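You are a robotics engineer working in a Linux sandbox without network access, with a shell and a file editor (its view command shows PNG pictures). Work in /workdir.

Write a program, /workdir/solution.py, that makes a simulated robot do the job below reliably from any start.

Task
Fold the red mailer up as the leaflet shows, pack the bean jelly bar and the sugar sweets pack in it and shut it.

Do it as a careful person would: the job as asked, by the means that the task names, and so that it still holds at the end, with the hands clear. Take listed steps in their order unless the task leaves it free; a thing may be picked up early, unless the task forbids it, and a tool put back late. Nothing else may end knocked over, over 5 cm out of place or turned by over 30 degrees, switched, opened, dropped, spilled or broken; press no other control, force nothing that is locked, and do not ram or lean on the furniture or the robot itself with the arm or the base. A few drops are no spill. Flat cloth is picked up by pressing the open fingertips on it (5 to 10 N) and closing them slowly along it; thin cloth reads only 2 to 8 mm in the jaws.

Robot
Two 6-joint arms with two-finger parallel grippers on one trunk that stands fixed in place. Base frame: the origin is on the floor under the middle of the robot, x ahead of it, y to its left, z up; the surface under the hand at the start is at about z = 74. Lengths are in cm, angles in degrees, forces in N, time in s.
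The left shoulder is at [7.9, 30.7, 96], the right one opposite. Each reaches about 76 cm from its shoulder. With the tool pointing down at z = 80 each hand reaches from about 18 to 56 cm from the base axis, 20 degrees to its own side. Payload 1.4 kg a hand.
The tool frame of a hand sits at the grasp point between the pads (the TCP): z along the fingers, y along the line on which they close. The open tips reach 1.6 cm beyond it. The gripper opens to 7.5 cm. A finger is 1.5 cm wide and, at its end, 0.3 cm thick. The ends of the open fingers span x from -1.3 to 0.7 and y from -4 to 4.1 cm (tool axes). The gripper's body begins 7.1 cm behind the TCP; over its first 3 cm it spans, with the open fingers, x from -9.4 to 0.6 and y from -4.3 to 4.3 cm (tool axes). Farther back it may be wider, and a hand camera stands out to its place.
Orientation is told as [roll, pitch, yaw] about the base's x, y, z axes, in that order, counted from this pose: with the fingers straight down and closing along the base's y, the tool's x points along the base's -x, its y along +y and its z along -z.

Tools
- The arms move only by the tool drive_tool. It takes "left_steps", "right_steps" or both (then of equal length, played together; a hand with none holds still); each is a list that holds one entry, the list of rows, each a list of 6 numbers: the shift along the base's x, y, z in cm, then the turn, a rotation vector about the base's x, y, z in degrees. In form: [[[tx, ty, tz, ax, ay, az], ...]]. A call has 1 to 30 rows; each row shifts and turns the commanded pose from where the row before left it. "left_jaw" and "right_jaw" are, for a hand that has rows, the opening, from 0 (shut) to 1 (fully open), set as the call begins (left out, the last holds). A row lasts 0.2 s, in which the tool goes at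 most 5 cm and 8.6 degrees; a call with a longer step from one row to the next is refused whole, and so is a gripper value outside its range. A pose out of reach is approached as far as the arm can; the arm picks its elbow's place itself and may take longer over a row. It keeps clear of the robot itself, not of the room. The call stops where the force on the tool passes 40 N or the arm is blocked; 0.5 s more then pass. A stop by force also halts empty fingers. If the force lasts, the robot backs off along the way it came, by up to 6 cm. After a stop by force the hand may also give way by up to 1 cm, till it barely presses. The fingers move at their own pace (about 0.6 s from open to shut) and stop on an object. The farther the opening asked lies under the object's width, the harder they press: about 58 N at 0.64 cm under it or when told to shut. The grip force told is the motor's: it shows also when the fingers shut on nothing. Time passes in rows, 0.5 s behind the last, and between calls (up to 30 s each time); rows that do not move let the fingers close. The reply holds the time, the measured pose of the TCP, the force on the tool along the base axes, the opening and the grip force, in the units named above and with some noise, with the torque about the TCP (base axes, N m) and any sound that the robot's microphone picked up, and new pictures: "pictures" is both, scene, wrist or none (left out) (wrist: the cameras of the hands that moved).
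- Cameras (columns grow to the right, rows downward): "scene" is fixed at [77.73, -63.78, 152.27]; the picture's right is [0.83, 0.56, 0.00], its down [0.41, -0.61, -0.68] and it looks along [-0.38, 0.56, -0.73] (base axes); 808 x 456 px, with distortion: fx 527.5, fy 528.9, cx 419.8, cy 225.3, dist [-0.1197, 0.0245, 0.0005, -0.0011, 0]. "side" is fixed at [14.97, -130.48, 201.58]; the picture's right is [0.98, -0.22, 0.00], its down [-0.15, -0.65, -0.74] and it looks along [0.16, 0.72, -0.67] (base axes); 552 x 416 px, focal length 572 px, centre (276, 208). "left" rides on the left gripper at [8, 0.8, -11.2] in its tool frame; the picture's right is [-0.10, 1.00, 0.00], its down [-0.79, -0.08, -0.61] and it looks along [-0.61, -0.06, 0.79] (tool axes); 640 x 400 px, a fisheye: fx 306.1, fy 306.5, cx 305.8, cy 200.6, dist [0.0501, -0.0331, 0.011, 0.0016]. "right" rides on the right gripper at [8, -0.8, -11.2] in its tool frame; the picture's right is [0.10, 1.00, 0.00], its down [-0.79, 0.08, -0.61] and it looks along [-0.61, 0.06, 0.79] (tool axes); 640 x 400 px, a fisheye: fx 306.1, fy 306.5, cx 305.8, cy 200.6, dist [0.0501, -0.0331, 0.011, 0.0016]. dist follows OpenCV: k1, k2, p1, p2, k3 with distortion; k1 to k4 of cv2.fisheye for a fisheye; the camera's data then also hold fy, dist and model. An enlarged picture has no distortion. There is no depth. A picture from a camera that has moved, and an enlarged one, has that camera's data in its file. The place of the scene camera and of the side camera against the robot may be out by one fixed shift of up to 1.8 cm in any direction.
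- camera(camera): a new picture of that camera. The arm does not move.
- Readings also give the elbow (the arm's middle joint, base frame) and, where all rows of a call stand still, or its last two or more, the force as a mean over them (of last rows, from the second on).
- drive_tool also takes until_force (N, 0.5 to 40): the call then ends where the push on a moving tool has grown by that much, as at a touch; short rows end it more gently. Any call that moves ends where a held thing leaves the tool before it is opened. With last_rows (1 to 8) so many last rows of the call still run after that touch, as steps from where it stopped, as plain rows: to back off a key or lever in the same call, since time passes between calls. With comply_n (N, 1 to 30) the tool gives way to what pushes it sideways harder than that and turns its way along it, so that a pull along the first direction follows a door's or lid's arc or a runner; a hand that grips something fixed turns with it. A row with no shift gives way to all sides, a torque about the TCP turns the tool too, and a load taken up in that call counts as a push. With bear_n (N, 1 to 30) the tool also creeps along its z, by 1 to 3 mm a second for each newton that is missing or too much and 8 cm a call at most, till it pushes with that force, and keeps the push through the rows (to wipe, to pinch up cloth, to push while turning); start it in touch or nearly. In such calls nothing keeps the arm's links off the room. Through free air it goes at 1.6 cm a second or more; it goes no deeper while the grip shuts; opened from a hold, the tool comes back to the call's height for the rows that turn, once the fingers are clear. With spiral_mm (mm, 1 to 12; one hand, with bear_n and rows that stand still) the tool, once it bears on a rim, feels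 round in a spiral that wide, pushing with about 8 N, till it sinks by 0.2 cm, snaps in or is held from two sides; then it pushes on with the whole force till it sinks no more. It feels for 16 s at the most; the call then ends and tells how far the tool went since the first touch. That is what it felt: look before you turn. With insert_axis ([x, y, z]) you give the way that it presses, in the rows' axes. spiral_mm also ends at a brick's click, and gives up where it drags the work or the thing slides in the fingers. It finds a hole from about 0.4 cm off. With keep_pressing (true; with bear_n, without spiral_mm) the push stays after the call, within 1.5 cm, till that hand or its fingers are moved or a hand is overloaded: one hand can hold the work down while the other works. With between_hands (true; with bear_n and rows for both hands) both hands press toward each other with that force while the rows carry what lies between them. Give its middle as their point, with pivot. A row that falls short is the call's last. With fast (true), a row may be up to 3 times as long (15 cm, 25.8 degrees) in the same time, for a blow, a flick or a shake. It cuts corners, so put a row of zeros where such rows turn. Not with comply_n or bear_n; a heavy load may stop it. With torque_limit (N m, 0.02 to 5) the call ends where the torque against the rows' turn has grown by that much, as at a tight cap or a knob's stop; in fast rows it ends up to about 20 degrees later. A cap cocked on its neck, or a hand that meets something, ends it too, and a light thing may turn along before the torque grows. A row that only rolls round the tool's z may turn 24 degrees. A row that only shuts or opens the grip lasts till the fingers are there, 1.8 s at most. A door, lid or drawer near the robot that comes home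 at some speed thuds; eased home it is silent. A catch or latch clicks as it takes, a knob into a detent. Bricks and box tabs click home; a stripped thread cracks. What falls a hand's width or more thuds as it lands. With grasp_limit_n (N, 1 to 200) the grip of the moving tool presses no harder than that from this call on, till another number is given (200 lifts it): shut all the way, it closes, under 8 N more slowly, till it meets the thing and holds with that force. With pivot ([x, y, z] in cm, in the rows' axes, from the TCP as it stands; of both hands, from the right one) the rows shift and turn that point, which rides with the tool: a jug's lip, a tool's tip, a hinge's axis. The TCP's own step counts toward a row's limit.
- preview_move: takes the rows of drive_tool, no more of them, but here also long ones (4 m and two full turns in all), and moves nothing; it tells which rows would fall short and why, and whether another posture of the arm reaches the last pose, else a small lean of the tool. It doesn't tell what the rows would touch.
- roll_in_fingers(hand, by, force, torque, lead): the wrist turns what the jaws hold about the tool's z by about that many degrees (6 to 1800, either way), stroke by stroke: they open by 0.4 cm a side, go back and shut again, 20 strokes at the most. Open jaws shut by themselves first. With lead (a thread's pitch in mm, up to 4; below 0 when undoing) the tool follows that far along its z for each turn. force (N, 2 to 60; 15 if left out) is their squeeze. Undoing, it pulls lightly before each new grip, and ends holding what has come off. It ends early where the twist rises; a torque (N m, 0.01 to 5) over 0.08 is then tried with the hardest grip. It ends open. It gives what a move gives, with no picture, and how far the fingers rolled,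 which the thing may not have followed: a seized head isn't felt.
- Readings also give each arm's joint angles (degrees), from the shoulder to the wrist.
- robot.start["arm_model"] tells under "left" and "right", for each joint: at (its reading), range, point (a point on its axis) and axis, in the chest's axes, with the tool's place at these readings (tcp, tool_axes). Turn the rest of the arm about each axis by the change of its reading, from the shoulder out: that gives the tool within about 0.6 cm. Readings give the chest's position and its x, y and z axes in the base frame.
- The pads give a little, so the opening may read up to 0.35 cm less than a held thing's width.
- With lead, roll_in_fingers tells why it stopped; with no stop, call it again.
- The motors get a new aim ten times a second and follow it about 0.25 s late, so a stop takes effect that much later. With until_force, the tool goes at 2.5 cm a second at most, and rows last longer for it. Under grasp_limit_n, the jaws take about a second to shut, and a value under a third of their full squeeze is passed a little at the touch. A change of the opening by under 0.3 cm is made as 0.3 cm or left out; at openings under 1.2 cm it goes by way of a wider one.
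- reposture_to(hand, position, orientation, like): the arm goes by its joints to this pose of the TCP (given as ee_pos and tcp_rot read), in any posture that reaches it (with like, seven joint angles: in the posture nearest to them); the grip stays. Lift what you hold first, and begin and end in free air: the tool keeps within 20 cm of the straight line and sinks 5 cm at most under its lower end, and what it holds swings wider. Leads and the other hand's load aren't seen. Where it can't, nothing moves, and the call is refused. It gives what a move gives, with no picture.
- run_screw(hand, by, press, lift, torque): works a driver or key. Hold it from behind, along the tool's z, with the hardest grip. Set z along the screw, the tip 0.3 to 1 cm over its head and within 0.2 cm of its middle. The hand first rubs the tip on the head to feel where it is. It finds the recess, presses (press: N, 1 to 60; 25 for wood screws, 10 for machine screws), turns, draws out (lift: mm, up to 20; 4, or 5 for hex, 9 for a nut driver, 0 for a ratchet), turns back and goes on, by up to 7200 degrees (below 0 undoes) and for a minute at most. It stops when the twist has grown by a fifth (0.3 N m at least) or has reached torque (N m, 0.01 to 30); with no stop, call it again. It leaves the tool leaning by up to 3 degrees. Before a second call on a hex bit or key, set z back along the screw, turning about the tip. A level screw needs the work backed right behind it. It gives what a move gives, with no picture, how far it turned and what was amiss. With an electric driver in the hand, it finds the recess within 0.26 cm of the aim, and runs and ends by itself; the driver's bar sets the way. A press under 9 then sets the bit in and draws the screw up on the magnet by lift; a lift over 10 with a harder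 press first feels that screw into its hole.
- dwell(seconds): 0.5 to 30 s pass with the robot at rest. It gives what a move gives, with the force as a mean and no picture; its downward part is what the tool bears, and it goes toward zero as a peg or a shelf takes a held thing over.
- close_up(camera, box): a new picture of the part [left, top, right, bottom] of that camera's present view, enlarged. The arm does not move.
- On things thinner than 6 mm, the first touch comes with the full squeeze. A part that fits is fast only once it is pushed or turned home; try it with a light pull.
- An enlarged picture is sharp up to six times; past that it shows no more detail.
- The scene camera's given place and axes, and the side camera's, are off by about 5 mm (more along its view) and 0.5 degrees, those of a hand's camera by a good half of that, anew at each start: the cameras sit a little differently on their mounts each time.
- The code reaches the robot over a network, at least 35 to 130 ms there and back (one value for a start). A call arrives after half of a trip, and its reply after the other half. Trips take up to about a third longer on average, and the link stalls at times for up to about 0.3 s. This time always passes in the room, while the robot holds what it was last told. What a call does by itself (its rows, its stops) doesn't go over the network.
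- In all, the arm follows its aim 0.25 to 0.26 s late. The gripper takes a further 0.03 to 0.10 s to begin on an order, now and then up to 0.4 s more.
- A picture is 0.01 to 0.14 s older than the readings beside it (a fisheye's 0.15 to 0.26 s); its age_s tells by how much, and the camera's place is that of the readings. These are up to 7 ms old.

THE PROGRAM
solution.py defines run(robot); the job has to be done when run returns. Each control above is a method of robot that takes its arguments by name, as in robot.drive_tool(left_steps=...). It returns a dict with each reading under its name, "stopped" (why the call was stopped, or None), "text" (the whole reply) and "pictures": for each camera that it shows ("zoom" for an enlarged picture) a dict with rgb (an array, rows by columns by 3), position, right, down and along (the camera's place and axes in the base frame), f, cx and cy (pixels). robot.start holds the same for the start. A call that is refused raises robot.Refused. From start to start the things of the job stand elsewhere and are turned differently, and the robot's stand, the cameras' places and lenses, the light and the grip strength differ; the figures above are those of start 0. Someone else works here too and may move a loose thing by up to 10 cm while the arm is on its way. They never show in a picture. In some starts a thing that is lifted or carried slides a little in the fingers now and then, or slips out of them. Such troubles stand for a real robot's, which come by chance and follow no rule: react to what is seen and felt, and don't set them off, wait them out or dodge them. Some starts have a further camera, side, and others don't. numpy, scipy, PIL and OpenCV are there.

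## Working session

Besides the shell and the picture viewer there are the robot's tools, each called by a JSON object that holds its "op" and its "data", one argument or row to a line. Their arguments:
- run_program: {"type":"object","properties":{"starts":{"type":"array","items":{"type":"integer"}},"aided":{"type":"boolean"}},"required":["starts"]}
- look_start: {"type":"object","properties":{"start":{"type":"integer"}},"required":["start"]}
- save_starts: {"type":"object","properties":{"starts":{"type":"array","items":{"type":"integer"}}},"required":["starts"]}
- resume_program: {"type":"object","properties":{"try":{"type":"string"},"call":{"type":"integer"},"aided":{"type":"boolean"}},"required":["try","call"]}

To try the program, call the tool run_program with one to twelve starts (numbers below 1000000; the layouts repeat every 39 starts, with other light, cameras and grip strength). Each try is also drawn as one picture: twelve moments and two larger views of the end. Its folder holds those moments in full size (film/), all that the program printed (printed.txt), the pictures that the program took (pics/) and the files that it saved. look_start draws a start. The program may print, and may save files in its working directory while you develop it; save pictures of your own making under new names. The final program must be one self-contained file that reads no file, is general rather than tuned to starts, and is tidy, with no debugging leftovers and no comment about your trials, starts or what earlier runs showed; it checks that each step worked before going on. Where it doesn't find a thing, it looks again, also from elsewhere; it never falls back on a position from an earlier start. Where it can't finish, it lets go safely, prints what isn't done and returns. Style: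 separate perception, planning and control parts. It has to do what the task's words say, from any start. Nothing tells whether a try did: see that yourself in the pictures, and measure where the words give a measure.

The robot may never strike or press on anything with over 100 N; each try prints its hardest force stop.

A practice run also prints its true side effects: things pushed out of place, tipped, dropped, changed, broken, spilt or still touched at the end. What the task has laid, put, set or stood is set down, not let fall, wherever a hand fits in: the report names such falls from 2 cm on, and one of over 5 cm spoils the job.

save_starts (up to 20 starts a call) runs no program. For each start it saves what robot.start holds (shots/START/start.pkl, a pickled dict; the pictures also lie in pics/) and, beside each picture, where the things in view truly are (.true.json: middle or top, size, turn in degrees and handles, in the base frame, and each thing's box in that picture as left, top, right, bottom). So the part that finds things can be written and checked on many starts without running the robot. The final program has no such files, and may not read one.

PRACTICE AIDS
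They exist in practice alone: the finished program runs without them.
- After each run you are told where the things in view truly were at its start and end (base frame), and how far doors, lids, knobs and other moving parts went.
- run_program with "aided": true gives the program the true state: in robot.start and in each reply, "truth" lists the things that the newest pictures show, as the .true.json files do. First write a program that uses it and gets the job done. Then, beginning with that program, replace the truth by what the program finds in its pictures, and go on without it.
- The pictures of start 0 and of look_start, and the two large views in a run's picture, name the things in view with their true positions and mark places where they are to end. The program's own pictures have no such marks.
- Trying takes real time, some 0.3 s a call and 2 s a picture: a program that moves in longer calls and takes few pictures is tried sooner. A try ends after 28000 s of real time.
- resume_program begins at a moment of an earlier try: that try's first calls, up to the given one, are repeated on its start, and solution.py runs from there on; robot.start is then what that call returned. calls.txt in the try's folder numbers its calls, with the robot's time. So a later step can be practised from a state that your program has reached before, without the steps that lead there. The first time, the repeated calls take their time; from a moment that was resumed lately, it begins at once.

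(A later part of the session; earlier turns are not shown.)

```bash
cd /workdir; wc -l dev/*.py; cat dev/i_job.py
```

```text
   154 dev/a_base.py
    81 dev/b_kin.py
    99 dev/c_model.py
    99 dev/d_shape.py
   378 dev/e_track.py
   505 dev/f_plan.py
   210 dev/g_hands.py
    67 dev/h_eyes.py
   691 dev/i_job.py
    31 dev/lib.py
    12 dev/mont.py
     3 dev/sub.py
   175 dev/z_hook.py
  2505 total


# ----------------------------------------------------------------------------
# The job: each step is tried until the pictures show that it has worked
# ----------------------------------------------------------------------------
RAISED = 38.0
SPRUNG = {"outerR": 52.0, "rimR": 45.0, "innerR": 68.0}


class Crew:
    """What the steps share: coming to the work, holding it, leaving it and trying again."""

    def __init__(self, robot):
        self.estimate = Estimate()
        self.hands = Hands(robot, self.estimate)
        self.eyes = Eyes(robot, self.hands, self.estimate)
        self.holder, self.holding, self.way_out = None, None, None

    @property
    def pose(self):
        return self.estimate.pose

    def angle(self, name, side="right"):
        return self.estimate.angles[named(side, name)]

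    def expect(self, side, doubt, **angles):
        self.estimate.expect(doubt, **{named(side, name): angle for name, angle in angles.items()})

    def persist(self, what, act, done, tries=3):
        """Act, with the number of the try, until done."""
        for count in range(tries):
            if done():
                return
            try:
                act(count)
            except Mishap:
                self.back_off()
                self.estimate.loosen(np.r_[1.5, 1.5, 5.0, [12.0 * (name not in self.eyes.locked) for name in NAMES]])
                self.eyes.look(*SIDES)
        if not done():
            raise GiveUp(what)

    def travel(self, side, goal, gap=None):
        boxes = [(item.outline(pose).min(0), item.outline(pose).max(0) + item.size[2] * EZ)
                 for item, pose in self.eyes.places.items()]
        self.hands.travel(side, goal, gap, boxes)

    def is_parked(self, side):
        return np.linalg.norm(self.hands.miss(side, parked(side))) < 3.0

    def park(self, *sides):
        for side in sides:
            if not self.is_parked(side):
                self.travel(side, parked(side))

    def come_to(self, side, gap, plan):
        """Go to the first goal of a plan, look, and follow the plan as it then stands."""
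        for _ in range(3):
            self.travel(side, plan()[0], gap)
            self.eyes.look(side)
            if np.linalg.norm(self.hands.miss(side, plan()[0])) < 2.0:
                break
        self.hands.move({side: plan()}, 2.0, hold=1)
        self.hands.settle(side)

    def leave(self, side, gap=None, shift=None):
        """Let go, draw the hand back (or shift it in the mailer's frame) and park it."""
        here = Goal(self.hands.aim(side))
        self.hands.move({side: here})
        if gap:
            self.hands.open(side, gap)
        clear = here.raised(0.0 if gap else 0.7)
        away = clear.drawn_back(6.0) if shift is None else clear.shifted(Stage(self.pose, side).axes @ shift)
        ways = [away, clear.drawn_back(3.0).raised(3.0), clear.shifted((2.0, 0.0, 4.0))]
        self.hands.move({side: [clear, max(ways, key=lambda way: min(slack_of(self.estimate, side, [way]), 0.0))]}, 2.0)
        self.park(side)

    def release(self):
        if self.holder:
            side, self.holder, self.holding = self.holder, None, None
            self.leave(side, **self.way_out)

    def free_hands(self):
        self.park(*(side for side in SIDES if side != self.holder))
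        self.release()

    def back_off(self):
        """Get both hands clear, from wherever they were stopped."""
        for side in sorted(SIDES, key=lambda side: side == self.holder):
            for _ in range(3):
                if not self.is_parked(side):
                    with suppress(Mishap):
                        gap = self.hands.gap(side)
                        self.hands.ease(side)
                        self.leave(side, min(OPENING, gap + 2.0) if gap > 0.1 else None)
        self.holder = self.holding = None

    def begin_hold(self, side, how, **way_out):
        """Whether a hand has yet to take up a hold; if so, both hands are freed for it."""
        if self.holding == (side, how):
            return False
        self.free_hands()
        self.holder, self.holding, self.way_out = side, (side, how), way_out
        return True

    def press(self, side, place, force=22.0, **way_out):
        if self.begin_hold(side, place, **way_out):
            self.come_to(side, 0.0, lambda: place(self.pose, side).raised(0.7).from_behind(5.0))
            goal = place(self.pose, side)
            self.hands.move({side: [goal, goal.giving(-force * EZ)]}, 0.8, hold=1)

    def grip_card(self, side, plan):
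        self.come_to(side, 5.5, lambda: plan().from_behind(5.0))
        self.hands.grip(side, 58)
        if not 0.08 < self.hands.gap(side) < 0.6:
            raise Mishap("the card is not in the fingers")

    def fold(self, side, push, top, stand_off, stride, seconds=0):
        """Push a flap round to an angle and let it spring back."""
        def goal(angle, load=0.0):
            return push.goal(self.pose, side, self.estimate.angles, angle, load)

        self.come_to(side, 0.0, lambda: goal(self.angle(push.hinge, side) - 15.0).from_behind(stand_off))
        rest = self.angle(push.hinge, side)
        route = [goal(a, 0.02 + 0.8 * strain(a, rest)) for a in np.linspace(rest, top, 2 + int((top - rest) / stride))]
        self.hands.push(side, route + route[-1:], 3.0)
        self.hands.dwell(seconds)
        end = max(set_after(top) + 6.0 * (seconds > 0), rest + 8.0)
        self.hands.move({side: [goal(a, 0.6 * strain(a, end)) for a in np.linspace(top, end - 20.0, 7)[1:]]}, 1.5, hold=1)
        self.hands.move({side: Goal(self.hands.aim(side)).drawn_back(6.0)}, 2.0, hold=1)
        self.expect(side, 8.0, **{push.hinge: end})
        self.eyes.look(side, **{named(side, push.hinge): rest})


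class Job(Crew):
    # -- getting ready
    def survey(self):
        try:
            self.eyes.search(((16.0, 28.0), 180.0))
        except Mishap:
            self.park(*SIDES)
            self.eyes.search(((20.0, 36.0), 180.0))
        self.tune_arms(slice(0, 6))

    def tune_arms(self, views):
        self.park(*SIDES)
        for side in SIDES:
            for goal in tuning_views(side)[views]:
                self.hands.move({side: goal}, 4.0, by_joints=True, hold=2)
                self.eyes.tune(side)
            self.park(side)

    def locate(self, item):
        """Find an item near where it was, else anywhere, else from other places, else half hidden in the tray."""
        known = self.eyes.places.get(item)
        if known is not None and self.eyes.find(item, (nearer_hand(known), *self.eyes.fixed), known[:2, 3], 12.0) is not None:
            return
        if self.eyes.find(item, (*self.eyes.fixed, *SIDES)) is not None:
            return
        for views in zip(*(lookouts(side) for side in SIDES)):
            for side, goal in zip(SIDES, views):
                self.travel(side, goal, OPENING)
                found = self.eyes.find(item, (side, *self.eyes.fixed))
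                self.park(side)
                if found is not None:
                    return
        self.travel("left", lookouts("left")[-1], OPENING)
        found = self.eyes.find(item, ("left", *self.eyes.fixed), self.pose[:2, 3], 4.0, like_enough=0.52)
        self.park("left")
        if found is None:
            raise GiveUp("find the " + item.name)

    def handy(self, item):
        pose = self.eyes.places[item]
        return best_grip(self.estimate, nearer_hand(pose), pose, 0.5) is not None

    def take(self, item, most):
        """Grip an item, leaning by no more than so much, and lift it a little; returns the hand and its lean."""
        side, places = nearer_hand(self.eyes.places[item]), self.eyes.places
        for _ in range(6):
            seen = places[item]
            grip = best_grip(self.estimate, side, seen, most)
            if grip is None:
                route = rake_route(self.estimate, side, item, seen)
                self.travel(side, route[0], OPENING)
            else:
                self.travel(side, item_grip(grip[0], side, grip[1]).drawn_back(5.0), OPENING)
            self.locate(item)
            shift, turn = pose_error(places[item], seen)
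            if shift > 1.5 or turn > 10.0:
                continue
            if grip is None:
                self.hands.move({side: rake_route(self.estimate, side, item, places[item])}, 1.5, hold=1)
                self.locate(item)
                continue
            goal = item_grip(places[item] @ inverse(seen) @ grip[0], side, grip[1])
            self.hands.move({side: goal.from_behind(3.5)}, 1.5, hold=1)
            if self.hands.miss(side, goal)[2] < -0.6:
                raise Mishap("a finger stands on the " + item.name)
            self.hands.settle(side)
            self.hands.grip(side, 5, rows=6)
            self.hands.move({side: goal.raised(1.5)})
            self.check_held(side, item)
            return side, grip[1]
        raise Mishap("the " + item.name + " is not reached")

    def check_held(self, side, item):
        if abs(self.hands.gap(side) - item.size[1]) > 0.5:
            raise Mishap("the " + item.name + " is not in the fingers")

    def set_down(self, side, item, goal, gap):
        self.hands.settle(side)
        self.check_held(side, item)
        self.hands.move({side: goal.giving(-EZ)}, 0.5, hold=1)
        self.hands.open(side, gap)

    def set_aside(self, item):
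        try:
            side, lean = self.take(item, 0.8)
            spot = spot_aside(item, side, self.pose)
            goal = item_grip(spot, side, lean)
            self.hands.carry(side, goal.raised(1.5))
            self.set_down(side, item, goal, OPENING)
            self.eyes.places[item] = spot
            self.hands.move({side: goal.drawn_back(6.0)}, 2.0, hold=1)
        except Mishap:
            self.back_off()
        self.locate(item)
        self.park(*SIDES)

    def clear_table(self):
        for item in (BAR, PACK):
            self.locate(item)
        for item in (BAR, PACK):
            self.persist("set the " + item.name + " aside", lambda _: self.set_aside(item),
                         lambda: self.handy(item) and not in_the_way(item, self.eyes.places[item], self.pose), 4)

    def drag(self, _):
        """One stroke with the fingertips of both hands on the flat blank."""
        def plan():
            stroke = drag_stroke(self.pose)
            return stroke, {side: drag_route(self.estimate, side, *stroke) for side in SIDES}

        for _ in range(3):
            routes = plan()[1]
            self.hands.move({side: routes[side][0].raised(8.0) for side in SIDES}, 4.0, dict.fromkeys(SIDES, 0.0),
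                            by_joints=True, hold=1)
            self.eyes.look(*SIDES)
            (centres, turns), routes = plan()
            if all(np.linalg.norm(self.hands.miss(side, routes[side][0].raised(8.0))) < 3.0 for side in SIDES):
                break
        self.hands.move({side: [routes[side][0].raised(z) for z in (6.0, 0.7)] for side in SIDES}, 2.0, hold=1)
        self.hands.settle(*SIDES)
        self.hands.move(routes, 1.2, hold=2)
        ends = {side: Goal(self.hands.pose(side)) for side in SIDES}
        self.hands.move({side: [end.giving(-5.0 * EZ), end, end.raised(8.0)] for side, end in ends.items()}, 2.0, hold=1)
        turn = turns[-1] - turns[0]
        turned = turn_about(centres[0], EZ * (turn - np.clip(0.5 * turn, -5.0, 5.0)))
        self.estimate.expect_at(frame(None, centres[-1] - centres[0]) @ turned @ self.pose, 1.5, 6.0)
        self.eyes.look(*SIDES)

    def line_up(self):
        if not lined_up(self.pose):
            self.free_hands()
            self.persist("turn the blank", self.drag, lambda: lined_up(self.pose), 16)
            self.tune_arms(slice(1, 5))

    # -- front and back walls
    def front_edge_height(self):
        return apply(self.estimate.frames()["front"], (0.0, -LID_Y, 0.0))[2] - TABLE

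    def raise_floor(self, count):
        """With the back wall held down, take the floor up by the front edge and bend it far over."""
        side, hands = "right", self.hands
        if self.front_edge_height() < 2.5:
            self.line_up()
        self.press("left", hold_on_back_wall, shift=(5.0, 5.0, 2.6))
        self.eyes.locked.discard("floor")
        if self.front_edge_height() < 1.1 + 0.3 * count:
            squeeze = min(6.8 + 0.7 * count, 8.5)
            self.come_to(side, OPENING,
                         lambda: [floor_flap(self.pose, side).catch(squeeze, 8.0)[0].raised(z) for z in (9.0, 0.7)])
            flap = floor_flap(self.pose, side)
            hands.move({side: flap.catch(squeeze, 8.0)}, 0.5, hold=1)
            hands.move({side: flap.lift(squeeze, 8.0, 33.0)}, 0.8, hold=1)
            hands.move({side: [flap.goal(24.0, 8.0, inward=4.0), flap.goal(16.0, 8.0, short=2.5)]}, hold=1)
            self.expect(side, 3.0, floor=4.0)
            self.expect(side, 7.0, front=6.0)
        self.come_to(side, OPENING, lambda: floor_flap(self.pose, side, self.angle("front")).wedge()[:2])
        if self.front_edge_height() < 1.1:
            return
        flap = floor_flap(self.pose, side, self.angle("front") + 8.0)
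        hands.move({side: flap.wedge()[2:]}, 0.8, hold=1)
        self.expect(side, 25.0, floor=60.0)
        hands.move({side: [flap.leaned_on(a, min(1.0, a / 20.0)) for a in np.linspace(10.0, 120.0, 12)]}, 1.2, hold=2)
        self.expect(side, 25.0, floor=120.0)
        self.release()
        hands.move({side: [flap.leaned_on(a) for a in (126.0, 132.0)]}, 1.2, hold=4)
        self.expect(side, 6.0, floor=131.0)
        self.press_back_crease("left")
        hands.move({side: [flap.leaned_on(a, strain(a, 98.0)) for a in np.arange(125.0, 80.0, -10.0)]}, 1.5, hold=1)
        self.expect(side, 10.0, floor=88.0)
        self.leave(side, shift=(0.0, -2.0, 5.0))
        self.eyes.look(*SIDES, floor=20.0)

    def press_back_crease(self, side):
        """While the other hand keeps the floor leaning over the lid, press it down further."""
        def goal(angle, load=0.0):
            return on_floor_face(self.pose, side, self.estimate.angles, angle, load)

        self.come_to(side, 0.0, lambda: goal(self.angle("floor") - 10.0).from_behind(5.0))
        start = self.angle("floor")
        if start < 112.0:
            raise Mishap("the floor does not lean over")
        self.hands.move({side: goal(start)}, 0.6)
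        self.hands.steer(side, [goal(a, load) for a, load in (
            (start + 3.0, 0.5), (max(start, 140.0), 0.9), (147.0, 1.0), (153.0, 1.0), (153.0, 1.0))], 4.0)
        self.hands.dwell(60)
        self.hands.move({side: [goal(140.0, 0.6), goal(start - 2.0, 0.1), goal(start - 12.0)]}, 0.8, hold=1)
< truncated lines 335-418 >
...           squeeze = 7.0 + 0.7 * count
            self.come_to(side, side_flap(self.pose, side).gap,
                         lambda: [side_flap(self.pose, side).catch(squeeze, 13.0)[0].raised(z) for z in (9.0, 0.7)])
            flap = side_flap(self.pose, side)
            catch, curl = flap.catch(squeeze, 13.0), curling_route(self.pose, side)
            for route, step in ((catch[:1], 0.5), (catch[1:], 0.5), (flap.lift(squeeze, 13.0, 22.0), 0.6),
                                (curl[:2], 0.6), (curl[2:], 1.0)):
                hands.move({side: route}, step, hold=1)
            self.expect(side, 7.0, rimR=13.0)
            hands.move({side: under_side(self.pose, side, 26.0, 2.0)}, 1.5, {side: OPENING})
        self.come_to(side, OPENING, lambda: [under_side(self.pose, side, x, z) for x, z in ((26.0, 2.0), (25.3, 0.7))])
        if self.edge_height(side) < 0.95:
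            return
        pose = self.pose
        hands.move({side: [under_side(pose, side, 23.5, 0.7), under_side(pose, side, 19.2, 0.7, (-2.0, 0.0, 0.0))]},
                   0.8, hold=1)
        rim = self.angle("rimR", side)
        up = [raise_side(pose, side, a, rim, 1.0) for a in (10.0, 25.0, 40.0, 55.0, 70.0, 82.0, 92.0, 92.0)]
        hands.move({side: up[:4]}, 0.8)
        hands.push(side, up[4:], 3.0)
        hands.dwell(20)
        down = [raise_side(pose, side, a, rim, load) for a, load in ((75.0, 0.6), (55.0, 0.2), (35.0, 0.0))]
        hands.move({side: down + [down[-1].drawn_back(9.0)]}, 1.5, hold=1)
        self.expect(side, 7.0, outerR=46.0, rimR=rim + 2.0)
        self.eyes.look(side, **{named(side, "outerR"): 0.0})

    def hold_side_wall(self, side):
        if self.begin_hold(side, straddle, gap=3.0, shift=(0.0, -3.5, 7.0)):
            self.come_to(side, 3.0, lambda: [*straddle(self.pose, side, 8.0).from_behind(3.0),
                                             straddle(self.pose, side, 2.5)])
            self.hands.grip(side, 58)
            self.hands.move({side: straddle(self.pose, side, 2.5, down=20.0)}, 0.6, hold=1)

    def side_folds(self, side):
        return [self.angle(name, side) for name in ("outerR", "rimR", "innerR")]

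    def roll_side(self, side):
        """Stand a raised side up and bend its inner wall over the ears."""
        def routes():
            if self.angle("outerR", side) < RAISED - 3.0:
                raise Mishap("the side has sunk")
            return rolling_routes(self.pose, side, *self.side_folds(side))

        self.come_to(side, OPENING, lambda: routes()[0][0].from_behind(4.0))
        up, over = routes()
        self.expect(side, 15.0, outerR=52.0, rimR=45.0, innerR=20.0)
        self.hands.move({side: up[1:]}, 0.8, hold=1)
        for goal, gap in over:
            self.hands.move({side: goal}, 0.8 if gap == OPENING else 0.55, {side: gap}, hold=1)

    def double_side(self, side):
        """Come down astride the side, which turns its inner wall in, and squeeze the two walls together."""
        hands = self.hands
        for z, down in ((4.4, 5.0), (3.2, 4.0), (1.5, 2.0), (0.55, 0.0)):
            goal = straddle(self.pose, side, z, 3.4, down)
            hands.move({side: goal}, 0.6, {side: 3.4}, hold=1)
            if hands.miss(side, goal)[2] < -1.5:
                raise Mishap("the inner wall does not go over")
        self.expect(side, 12.0, **SPRUNG)
        hands.move({side: straddle(self.pose, side, 0.55, 2.0)}, 0.3, {side: 0.0}, hold=2, grasp_limit_n=35)
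        hands.move({side: straddle(self.pose, side, 0.55)}, 0.5, hold=1)
        if not 0.55 < hands.gap(side) < 1.5:
            raise Mishap("the wall is not doubled")

    def seat_tabs(self, side, clicked):
        """Draw the inner wall down with the pads till its tabs click, then press on the wall's top."""
        hands, pose = self.hands, self.pose
        for squeeze in (16, 12, 20):
            if not clicked():
                hands.open(side, 1.8)
                hands.move({side: straddle(pose, side, 3.5)}, hold=1)
                hands.grip(side, squeeze)
                hands.move({side: straddle(pose, side, 2.5, down=27.0)}, 0.6, hold=2)
                hands.ease(side)
        hands.open(side, 2.2)
        hands.move({side: [straddle(pose, side, 3.0), straddle(pose, side, 7.8)]}, 1.5)
        if not clicked():
            self.expect(side, 6.0, outerR=88.0, rimR=68.0, innerR=95.0)
            self.eyes.look(side, **{named(side, name): angle for name, angle in SPRUNG.items()})
        if clicked() or self.angle("outerR", side) > 84.0:
            hands.move({side: straddle(pose, side, 7.5, 1.5)}, jaws={side: 0.0}, hold=4)
            hands.settle(side)
            hands.move({side: straddle(pose, side, 6.55, 1.5, 19.0 if clicked() else 26.0)}, 0.6, hold=2)
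            hands.move({side: straddle(pose, side, 6.55, 1.5)})
        hands.move({side: straddle(pose, side, 8.0).from_behind(6.0)[::-1]}, 1.5, hold=1)

    def fold_side(self, side, first, clicked):
        self.persist(f"raise the {side} side", lambda count: self.lift_side(side, count),
                     lambda: self.angle("outerR", side) > RAISED, 4)
        if first:
            self.hold_floor(OTHER[side])
        else:
            self.hold_side_wall(OTHER[side])
        if self.angle("outerR", side) > 78.0:
            self.come_to(side, 3.4, lambda: straddle(self.pose, side, 8.0, 3.4).from_behind(3.0))
        else:
            for wall in ("front", "back") * first:
                self.straighten(side, wall)
            self.roll_side(side)
        self.double_side(side)
        self.seat_tabs(side, clicked)

    def lock_side(self, side, first):
        def clicked():
            return self.hands.clicks > clicks

        clicks = self.hands.clicks
        self.persist(f"lock the {side} side", lambda _: self.fold_side(side, first, clicked), clicked, 4)
        self.expect(side, 0.3, outerR=89.6, rimR=87.0, innerR=93.0, front_earR=89.6, back_earR=89.6)
        self.expect(side, 2.0 if first else 0.5, front=89.0, back=89.0)
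        self.eyes.locked |= {named(side, name + "R") for name in ("outer", "rim", "inner", "front_ear", "back_ear")}

    def fold_sides(self):
        self.lock_side("right", True)
        self.lock_side("left", False)
        self.eyes.locked |= {"front", "back"}
        self.free_hands()
        self.eyes.look(*SIDES)

    # -- packing
    def packed(self, item):
        corners = apply(inverse(self.pose), item.outline(self.eyes.places[item]))
        return bool(np.all(np.abs(corners[:, :2]) < (HALF_WIDTH, HALF_DEPTH + 0.8)))

    def lay_in(self, item):
        self.recentre()
        self.locate(item)
        if self.packed(item):
            return
        if not self.handy(item):
            self.set_aside(item)
        side, lean = self.take(item, 0.5)
        self.hands.carry(side, packing_route(self.pose, side, item, lean)[0])
        self.eyes.look(side)
        self.check_held(side, item)
        route, bed = packing_route(self.pose, side, item, lean), bed_in_tray(self.pose, item)
        self.hands.move({side: route[:4]}, 2.0, hold=1)
        self.hands.move({side: route[4]}, 1.2, hold=1)
        self.estimate.filled = True
        self.set_down(side, item, item_grip(bed, side, lean), item.size[1] + 0.7)
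        self.hands.move({side: [route[3], route[2]]}, 1.2, hold=1)
        self.eyes.places[item] = flat_pose(*bed[:2, 3], TABLE, heading(bed[:3, 0]))
        self.eyes.find(item, (side,), bed[:2, 3], 3.0)
        self.park(side)
        self.eyes.look(side)

    def pack(self):
        for item in (BAR, PACK):
            self.persist("lay the " + item.name + " in", lambda _: self.lay_in(item), lambda: self.packed(item), 4)

    # -- wings and tuck flap
    def hold_tuck(self, side, down):
        if self.begin_hold(side, tuck_grip, gap=3.5):
            self.grip_card(side, lambda: tuck_grip(self.pose, side, self.estimate.angles))
            goal = tuck_grip(self.pose, side, self.estimate.angles).giving(-down * EZ, point=GRASP)
            self.hands.move({side: goal}, 0.6, hold=1)

    def fold_wing(self, side, count):
        self.recentre()
        self.hold_tuck(OTHER[side], 16.0 if side == "right" else 12.0)
        self.fold(side, WING_PUSH, 165.0, 3.5, 13.0, 30 * count)

    def bend_tuck(self, _):
        """Turn the mailer by its tuck flap to where both hands reach it well, and bend the flap."""
        side, hands = "right", self.hands
        self.park("left")
        self.hold_tuck(side, 12.0)
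        angles, lid = self.estimate.angles, self.angle("lid")

        def goal(share, tuck):
            load = strain(tuck, 0.0)
            return tuck_grip(blend(self.pose, SHUTTING_POSE, share), side, angles, load,
                             tuck=max(tuck, angles["tuck"]), lid=lid + (14.0 - lid) * load)

        hands.move({side: [goal(s, 12.0 * s) for s in (0.0, 0.25, 0.5, 0.75, 1.0)]}, 1.2, hold=1)
        self.estimate.expect_at(SHUTTING_POSE, 1.2, 3.0)
        hands.move({side: [goal(1.0, a) for a in np.linspace(20.0, 66.0, 6)]}, 1.2, hold=3)
        hands.move({side: [tuck_grip(SHUTTING_POSE, side, angles, strain(a, 35.0), lid=11.0, tuck=a)
                           for a in (55.0, 45.0, 35.0)]}, 1.2, hold=1)
        self.expect(side, 7.0, lid=10.0, tuck=30.0)
        self.release()
        self.eyes.look(*SIDES)

    def bend_lid_flaps(self):
        for side in ("right", "left"):
            self.persist(f"bend the {side} wing", lambda count: self.fold_wing(side, count),
                         lambda: self.angle("wingR", side) > 80.0)
        self.persist("bend the tuck flap", self.bend_tuck, lambda: self.angle("tuck") > 19.0)

    # -- shutting
    def lower_lid(self, _):
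        """Draw the lid down once, so that its wings enter and it stays half shut."""
        side, hands = "right", self.hands

        def goal(lid, more, load):
            return on_tuck_face(self.pose, side, self.estimate.angles, lid, self.angle("tuck") + more, load)

        self.free_hands()
        self.come_to(side, 0.0, lambda: goal(self.angle("lid"), -14.0, 0.0).from_behind(4.0))
        start = self.angle("lid")
        for lid, more, load in ((start + 3.0, 8.0, 0.3), (25.0, 18.0, 0.9), (45.0, 18.0, 1.0), (62.0, 15.0, 1.0),
                                (80.0, 12.0, 1.0)):
            hands.move({side: goal(max(lid, start), more, load)}, hold=2)
        back = [goal(65.0, 8.0, 0.6), goal(50.0, 2.0, 0.1), goal(40.0, -14.0, 0.0)]
        hands.move({side: back + [back[-1].drawn_back(5.0)]}, 1.2)
        self.expect(side, 9.0, lid=42.0)
        self.expect(side, 5.0, tuck=self.angle("tuck"), wingL=92.0, wingR=92.0)
        self.park(side)
        self.eyes.look(*SIDES)

    def back_up(self, side):
        if self.begin_hold(side, hold_behind, shift=(5.0, 4.0, 6.0)):
            def plan():
                goal, behind = hold_behind(self.pose, side).raised(0.7), self.pose[:3, 1]
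                return [goal.shifted(1.5 * behind).drawn_back(7.0), goal.shifted(0.6 * behind)]

            self.come_to(side, 0.0, plan)
            goal = hold_behind(self.pose, side)
            self.hands.move({side: [goal.raised(0.4), goal.giving(-3.0 * EZ), goal.giving(-16.0 * EZ)]}, 0.7, hold=1)

    def crease_tuck(self, _):
        """Bend the tuck flap past square, with the other hand as a stop behind the mailer."""
        side = "right"

        def goal(lower, tuck, load):
            return on_tuck_edge(self.pose, side, self.estimate.angles, self.angle("lid") - lower, tuck, load)

        def near():
            start, out = goal(0.0, self.angle("tuck"), 0.0), -self.pose[:3, 1]
            return [start.shifted(2.0 * out + 3.0 * EZ), start.shifted(1.5 * out)]

        self.back_up("left")
        self.come_to(side, 0.0, near)
        rest = self.angle("tuck")
        self.hands.move({side: goal(0.0, rest, 0.0)}, 0.8)
        self.hands.steer(side, [goal(lower, a, strain(a, rest)) for lower, a in (
            (2.0, 50.0), (4.0, 65.0), (5.0, 80.0), (5.0, 95.0), (4.0, 106.0), (4.0, 106.0))], 4.0)
        route = [goal(4.0, a, strain(a, 58.0)) for a in (90.0, 75.0, 58.0)]
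        self.hands.move({side: route + [route[-1].shifted(EZ - 3.0 * self.pose[:3, 1])]}, 1.2, hold=1)
        self.expect(side, 7.0, lid=self.angle("lid"), tuck=58.0)
        self.eyes.look(side)

    def tuck_in(self, _):
        """Hold the tuck flap in while the lid comes down, so that it enters behind the front wall; press home."""
        side, hands = "right", self.hands

        def pinch(lid, tuck):
            return pinch_tuck(self.pose, side, self.estimate.angles, lid, tuck, strain(tuck, self.angle("tuck")))

        if self.angle("lid") < 66.0:
            self.back_up("left")
            self.come_to(side, PINCH, lambda: pinch(self.angle("lid"), self.angle("tuck") - 14.0).from_behind(3.0))
            lid, tuck = self.angle("lid"), self.angle("tuck")
            hands.steer(side, [pinch(max(a, lid), max(b, tuck)) for a, b in (
                (lid + 3.0, tuck + 3.0), (50.0, 75.0), (55.0, 92.0), (58.0, 107.0), (58.0, 107.0), (64.0, 107.0),
                (70.0, 104.0))], 4.0)
            upper = apply(inverse(self.estimate.frames(lid=70.0)["lid"]) @ hands.pose(side), TIP - EY * PINCH / 2)
            y = float(np.clip(upper[1], TUCK_Y - 4.2, TUCK_Y - 2.5))
        else:
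            y = TUCK_Y - 3.0
            self.come_to(side, PINCH, lambda: on_lid(self.pose, side, self.estimate.angles, self.angle("lid") - 5.0,
                                                     y, 0.0).from_behind(3.0))
        hands.steer(side, [on_lid(self.pose, side, self.estimate.angles, lid, y, down) for lid, down in (
            (74.0, 7.0), (79.0, 7.0), (84.0, 8.0), (90.0, 8.0), (91.0, 11.0))], 4.0)
        self.hands.move({side: hands.ease(side).drawn_back(8.0)})
        self.expect(side, 5.0, lid=90.0, tuck=89.0, wingL=90.0, wingR=90.0)
        self.free_hands()
        self.eyes.look(*SIDES, lid=52.0, tuck=62.0)

    def shut(self):
        self.persist("bring the lid down", self.lower_lid, lambda: self.angle("lid") > 32.0)
        self.persist("crease the tuck flap", self.crease_tuck, lambda: self.angle("tuck") > 47.0)
        self.persist("tuck the lid in", self.tuck_in, lambda: self.angle("lid") > 86.0, 4)


def run(robot):
    job = Job(robot)
    steps = [("find the mailer", job.survey), ("make room for it", job.clear_table),
             ("fold the front and back walls up", job.fold_walls), ("fold the ears in", job.fold_ears),
             ("fold the side walls", job.fold_sides), ("pack the sweets", job.pack),
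             ("bend the wings and the tuck flap", job.bend_lid_flaps), ("shut the lid", job.shut)]
    for number, (_, step) in enumerate(steps):
        try:
            step()
        except (GiveUp, Mishap, robot.Refused) as trouble:
            print(f"Stopped ({trouble}). Not done: " + ", ".join(what for what, _ in steps[number:]) + ".")
            job.back_off()
            return
    print("The mailer is folded, packed and shut.")
```

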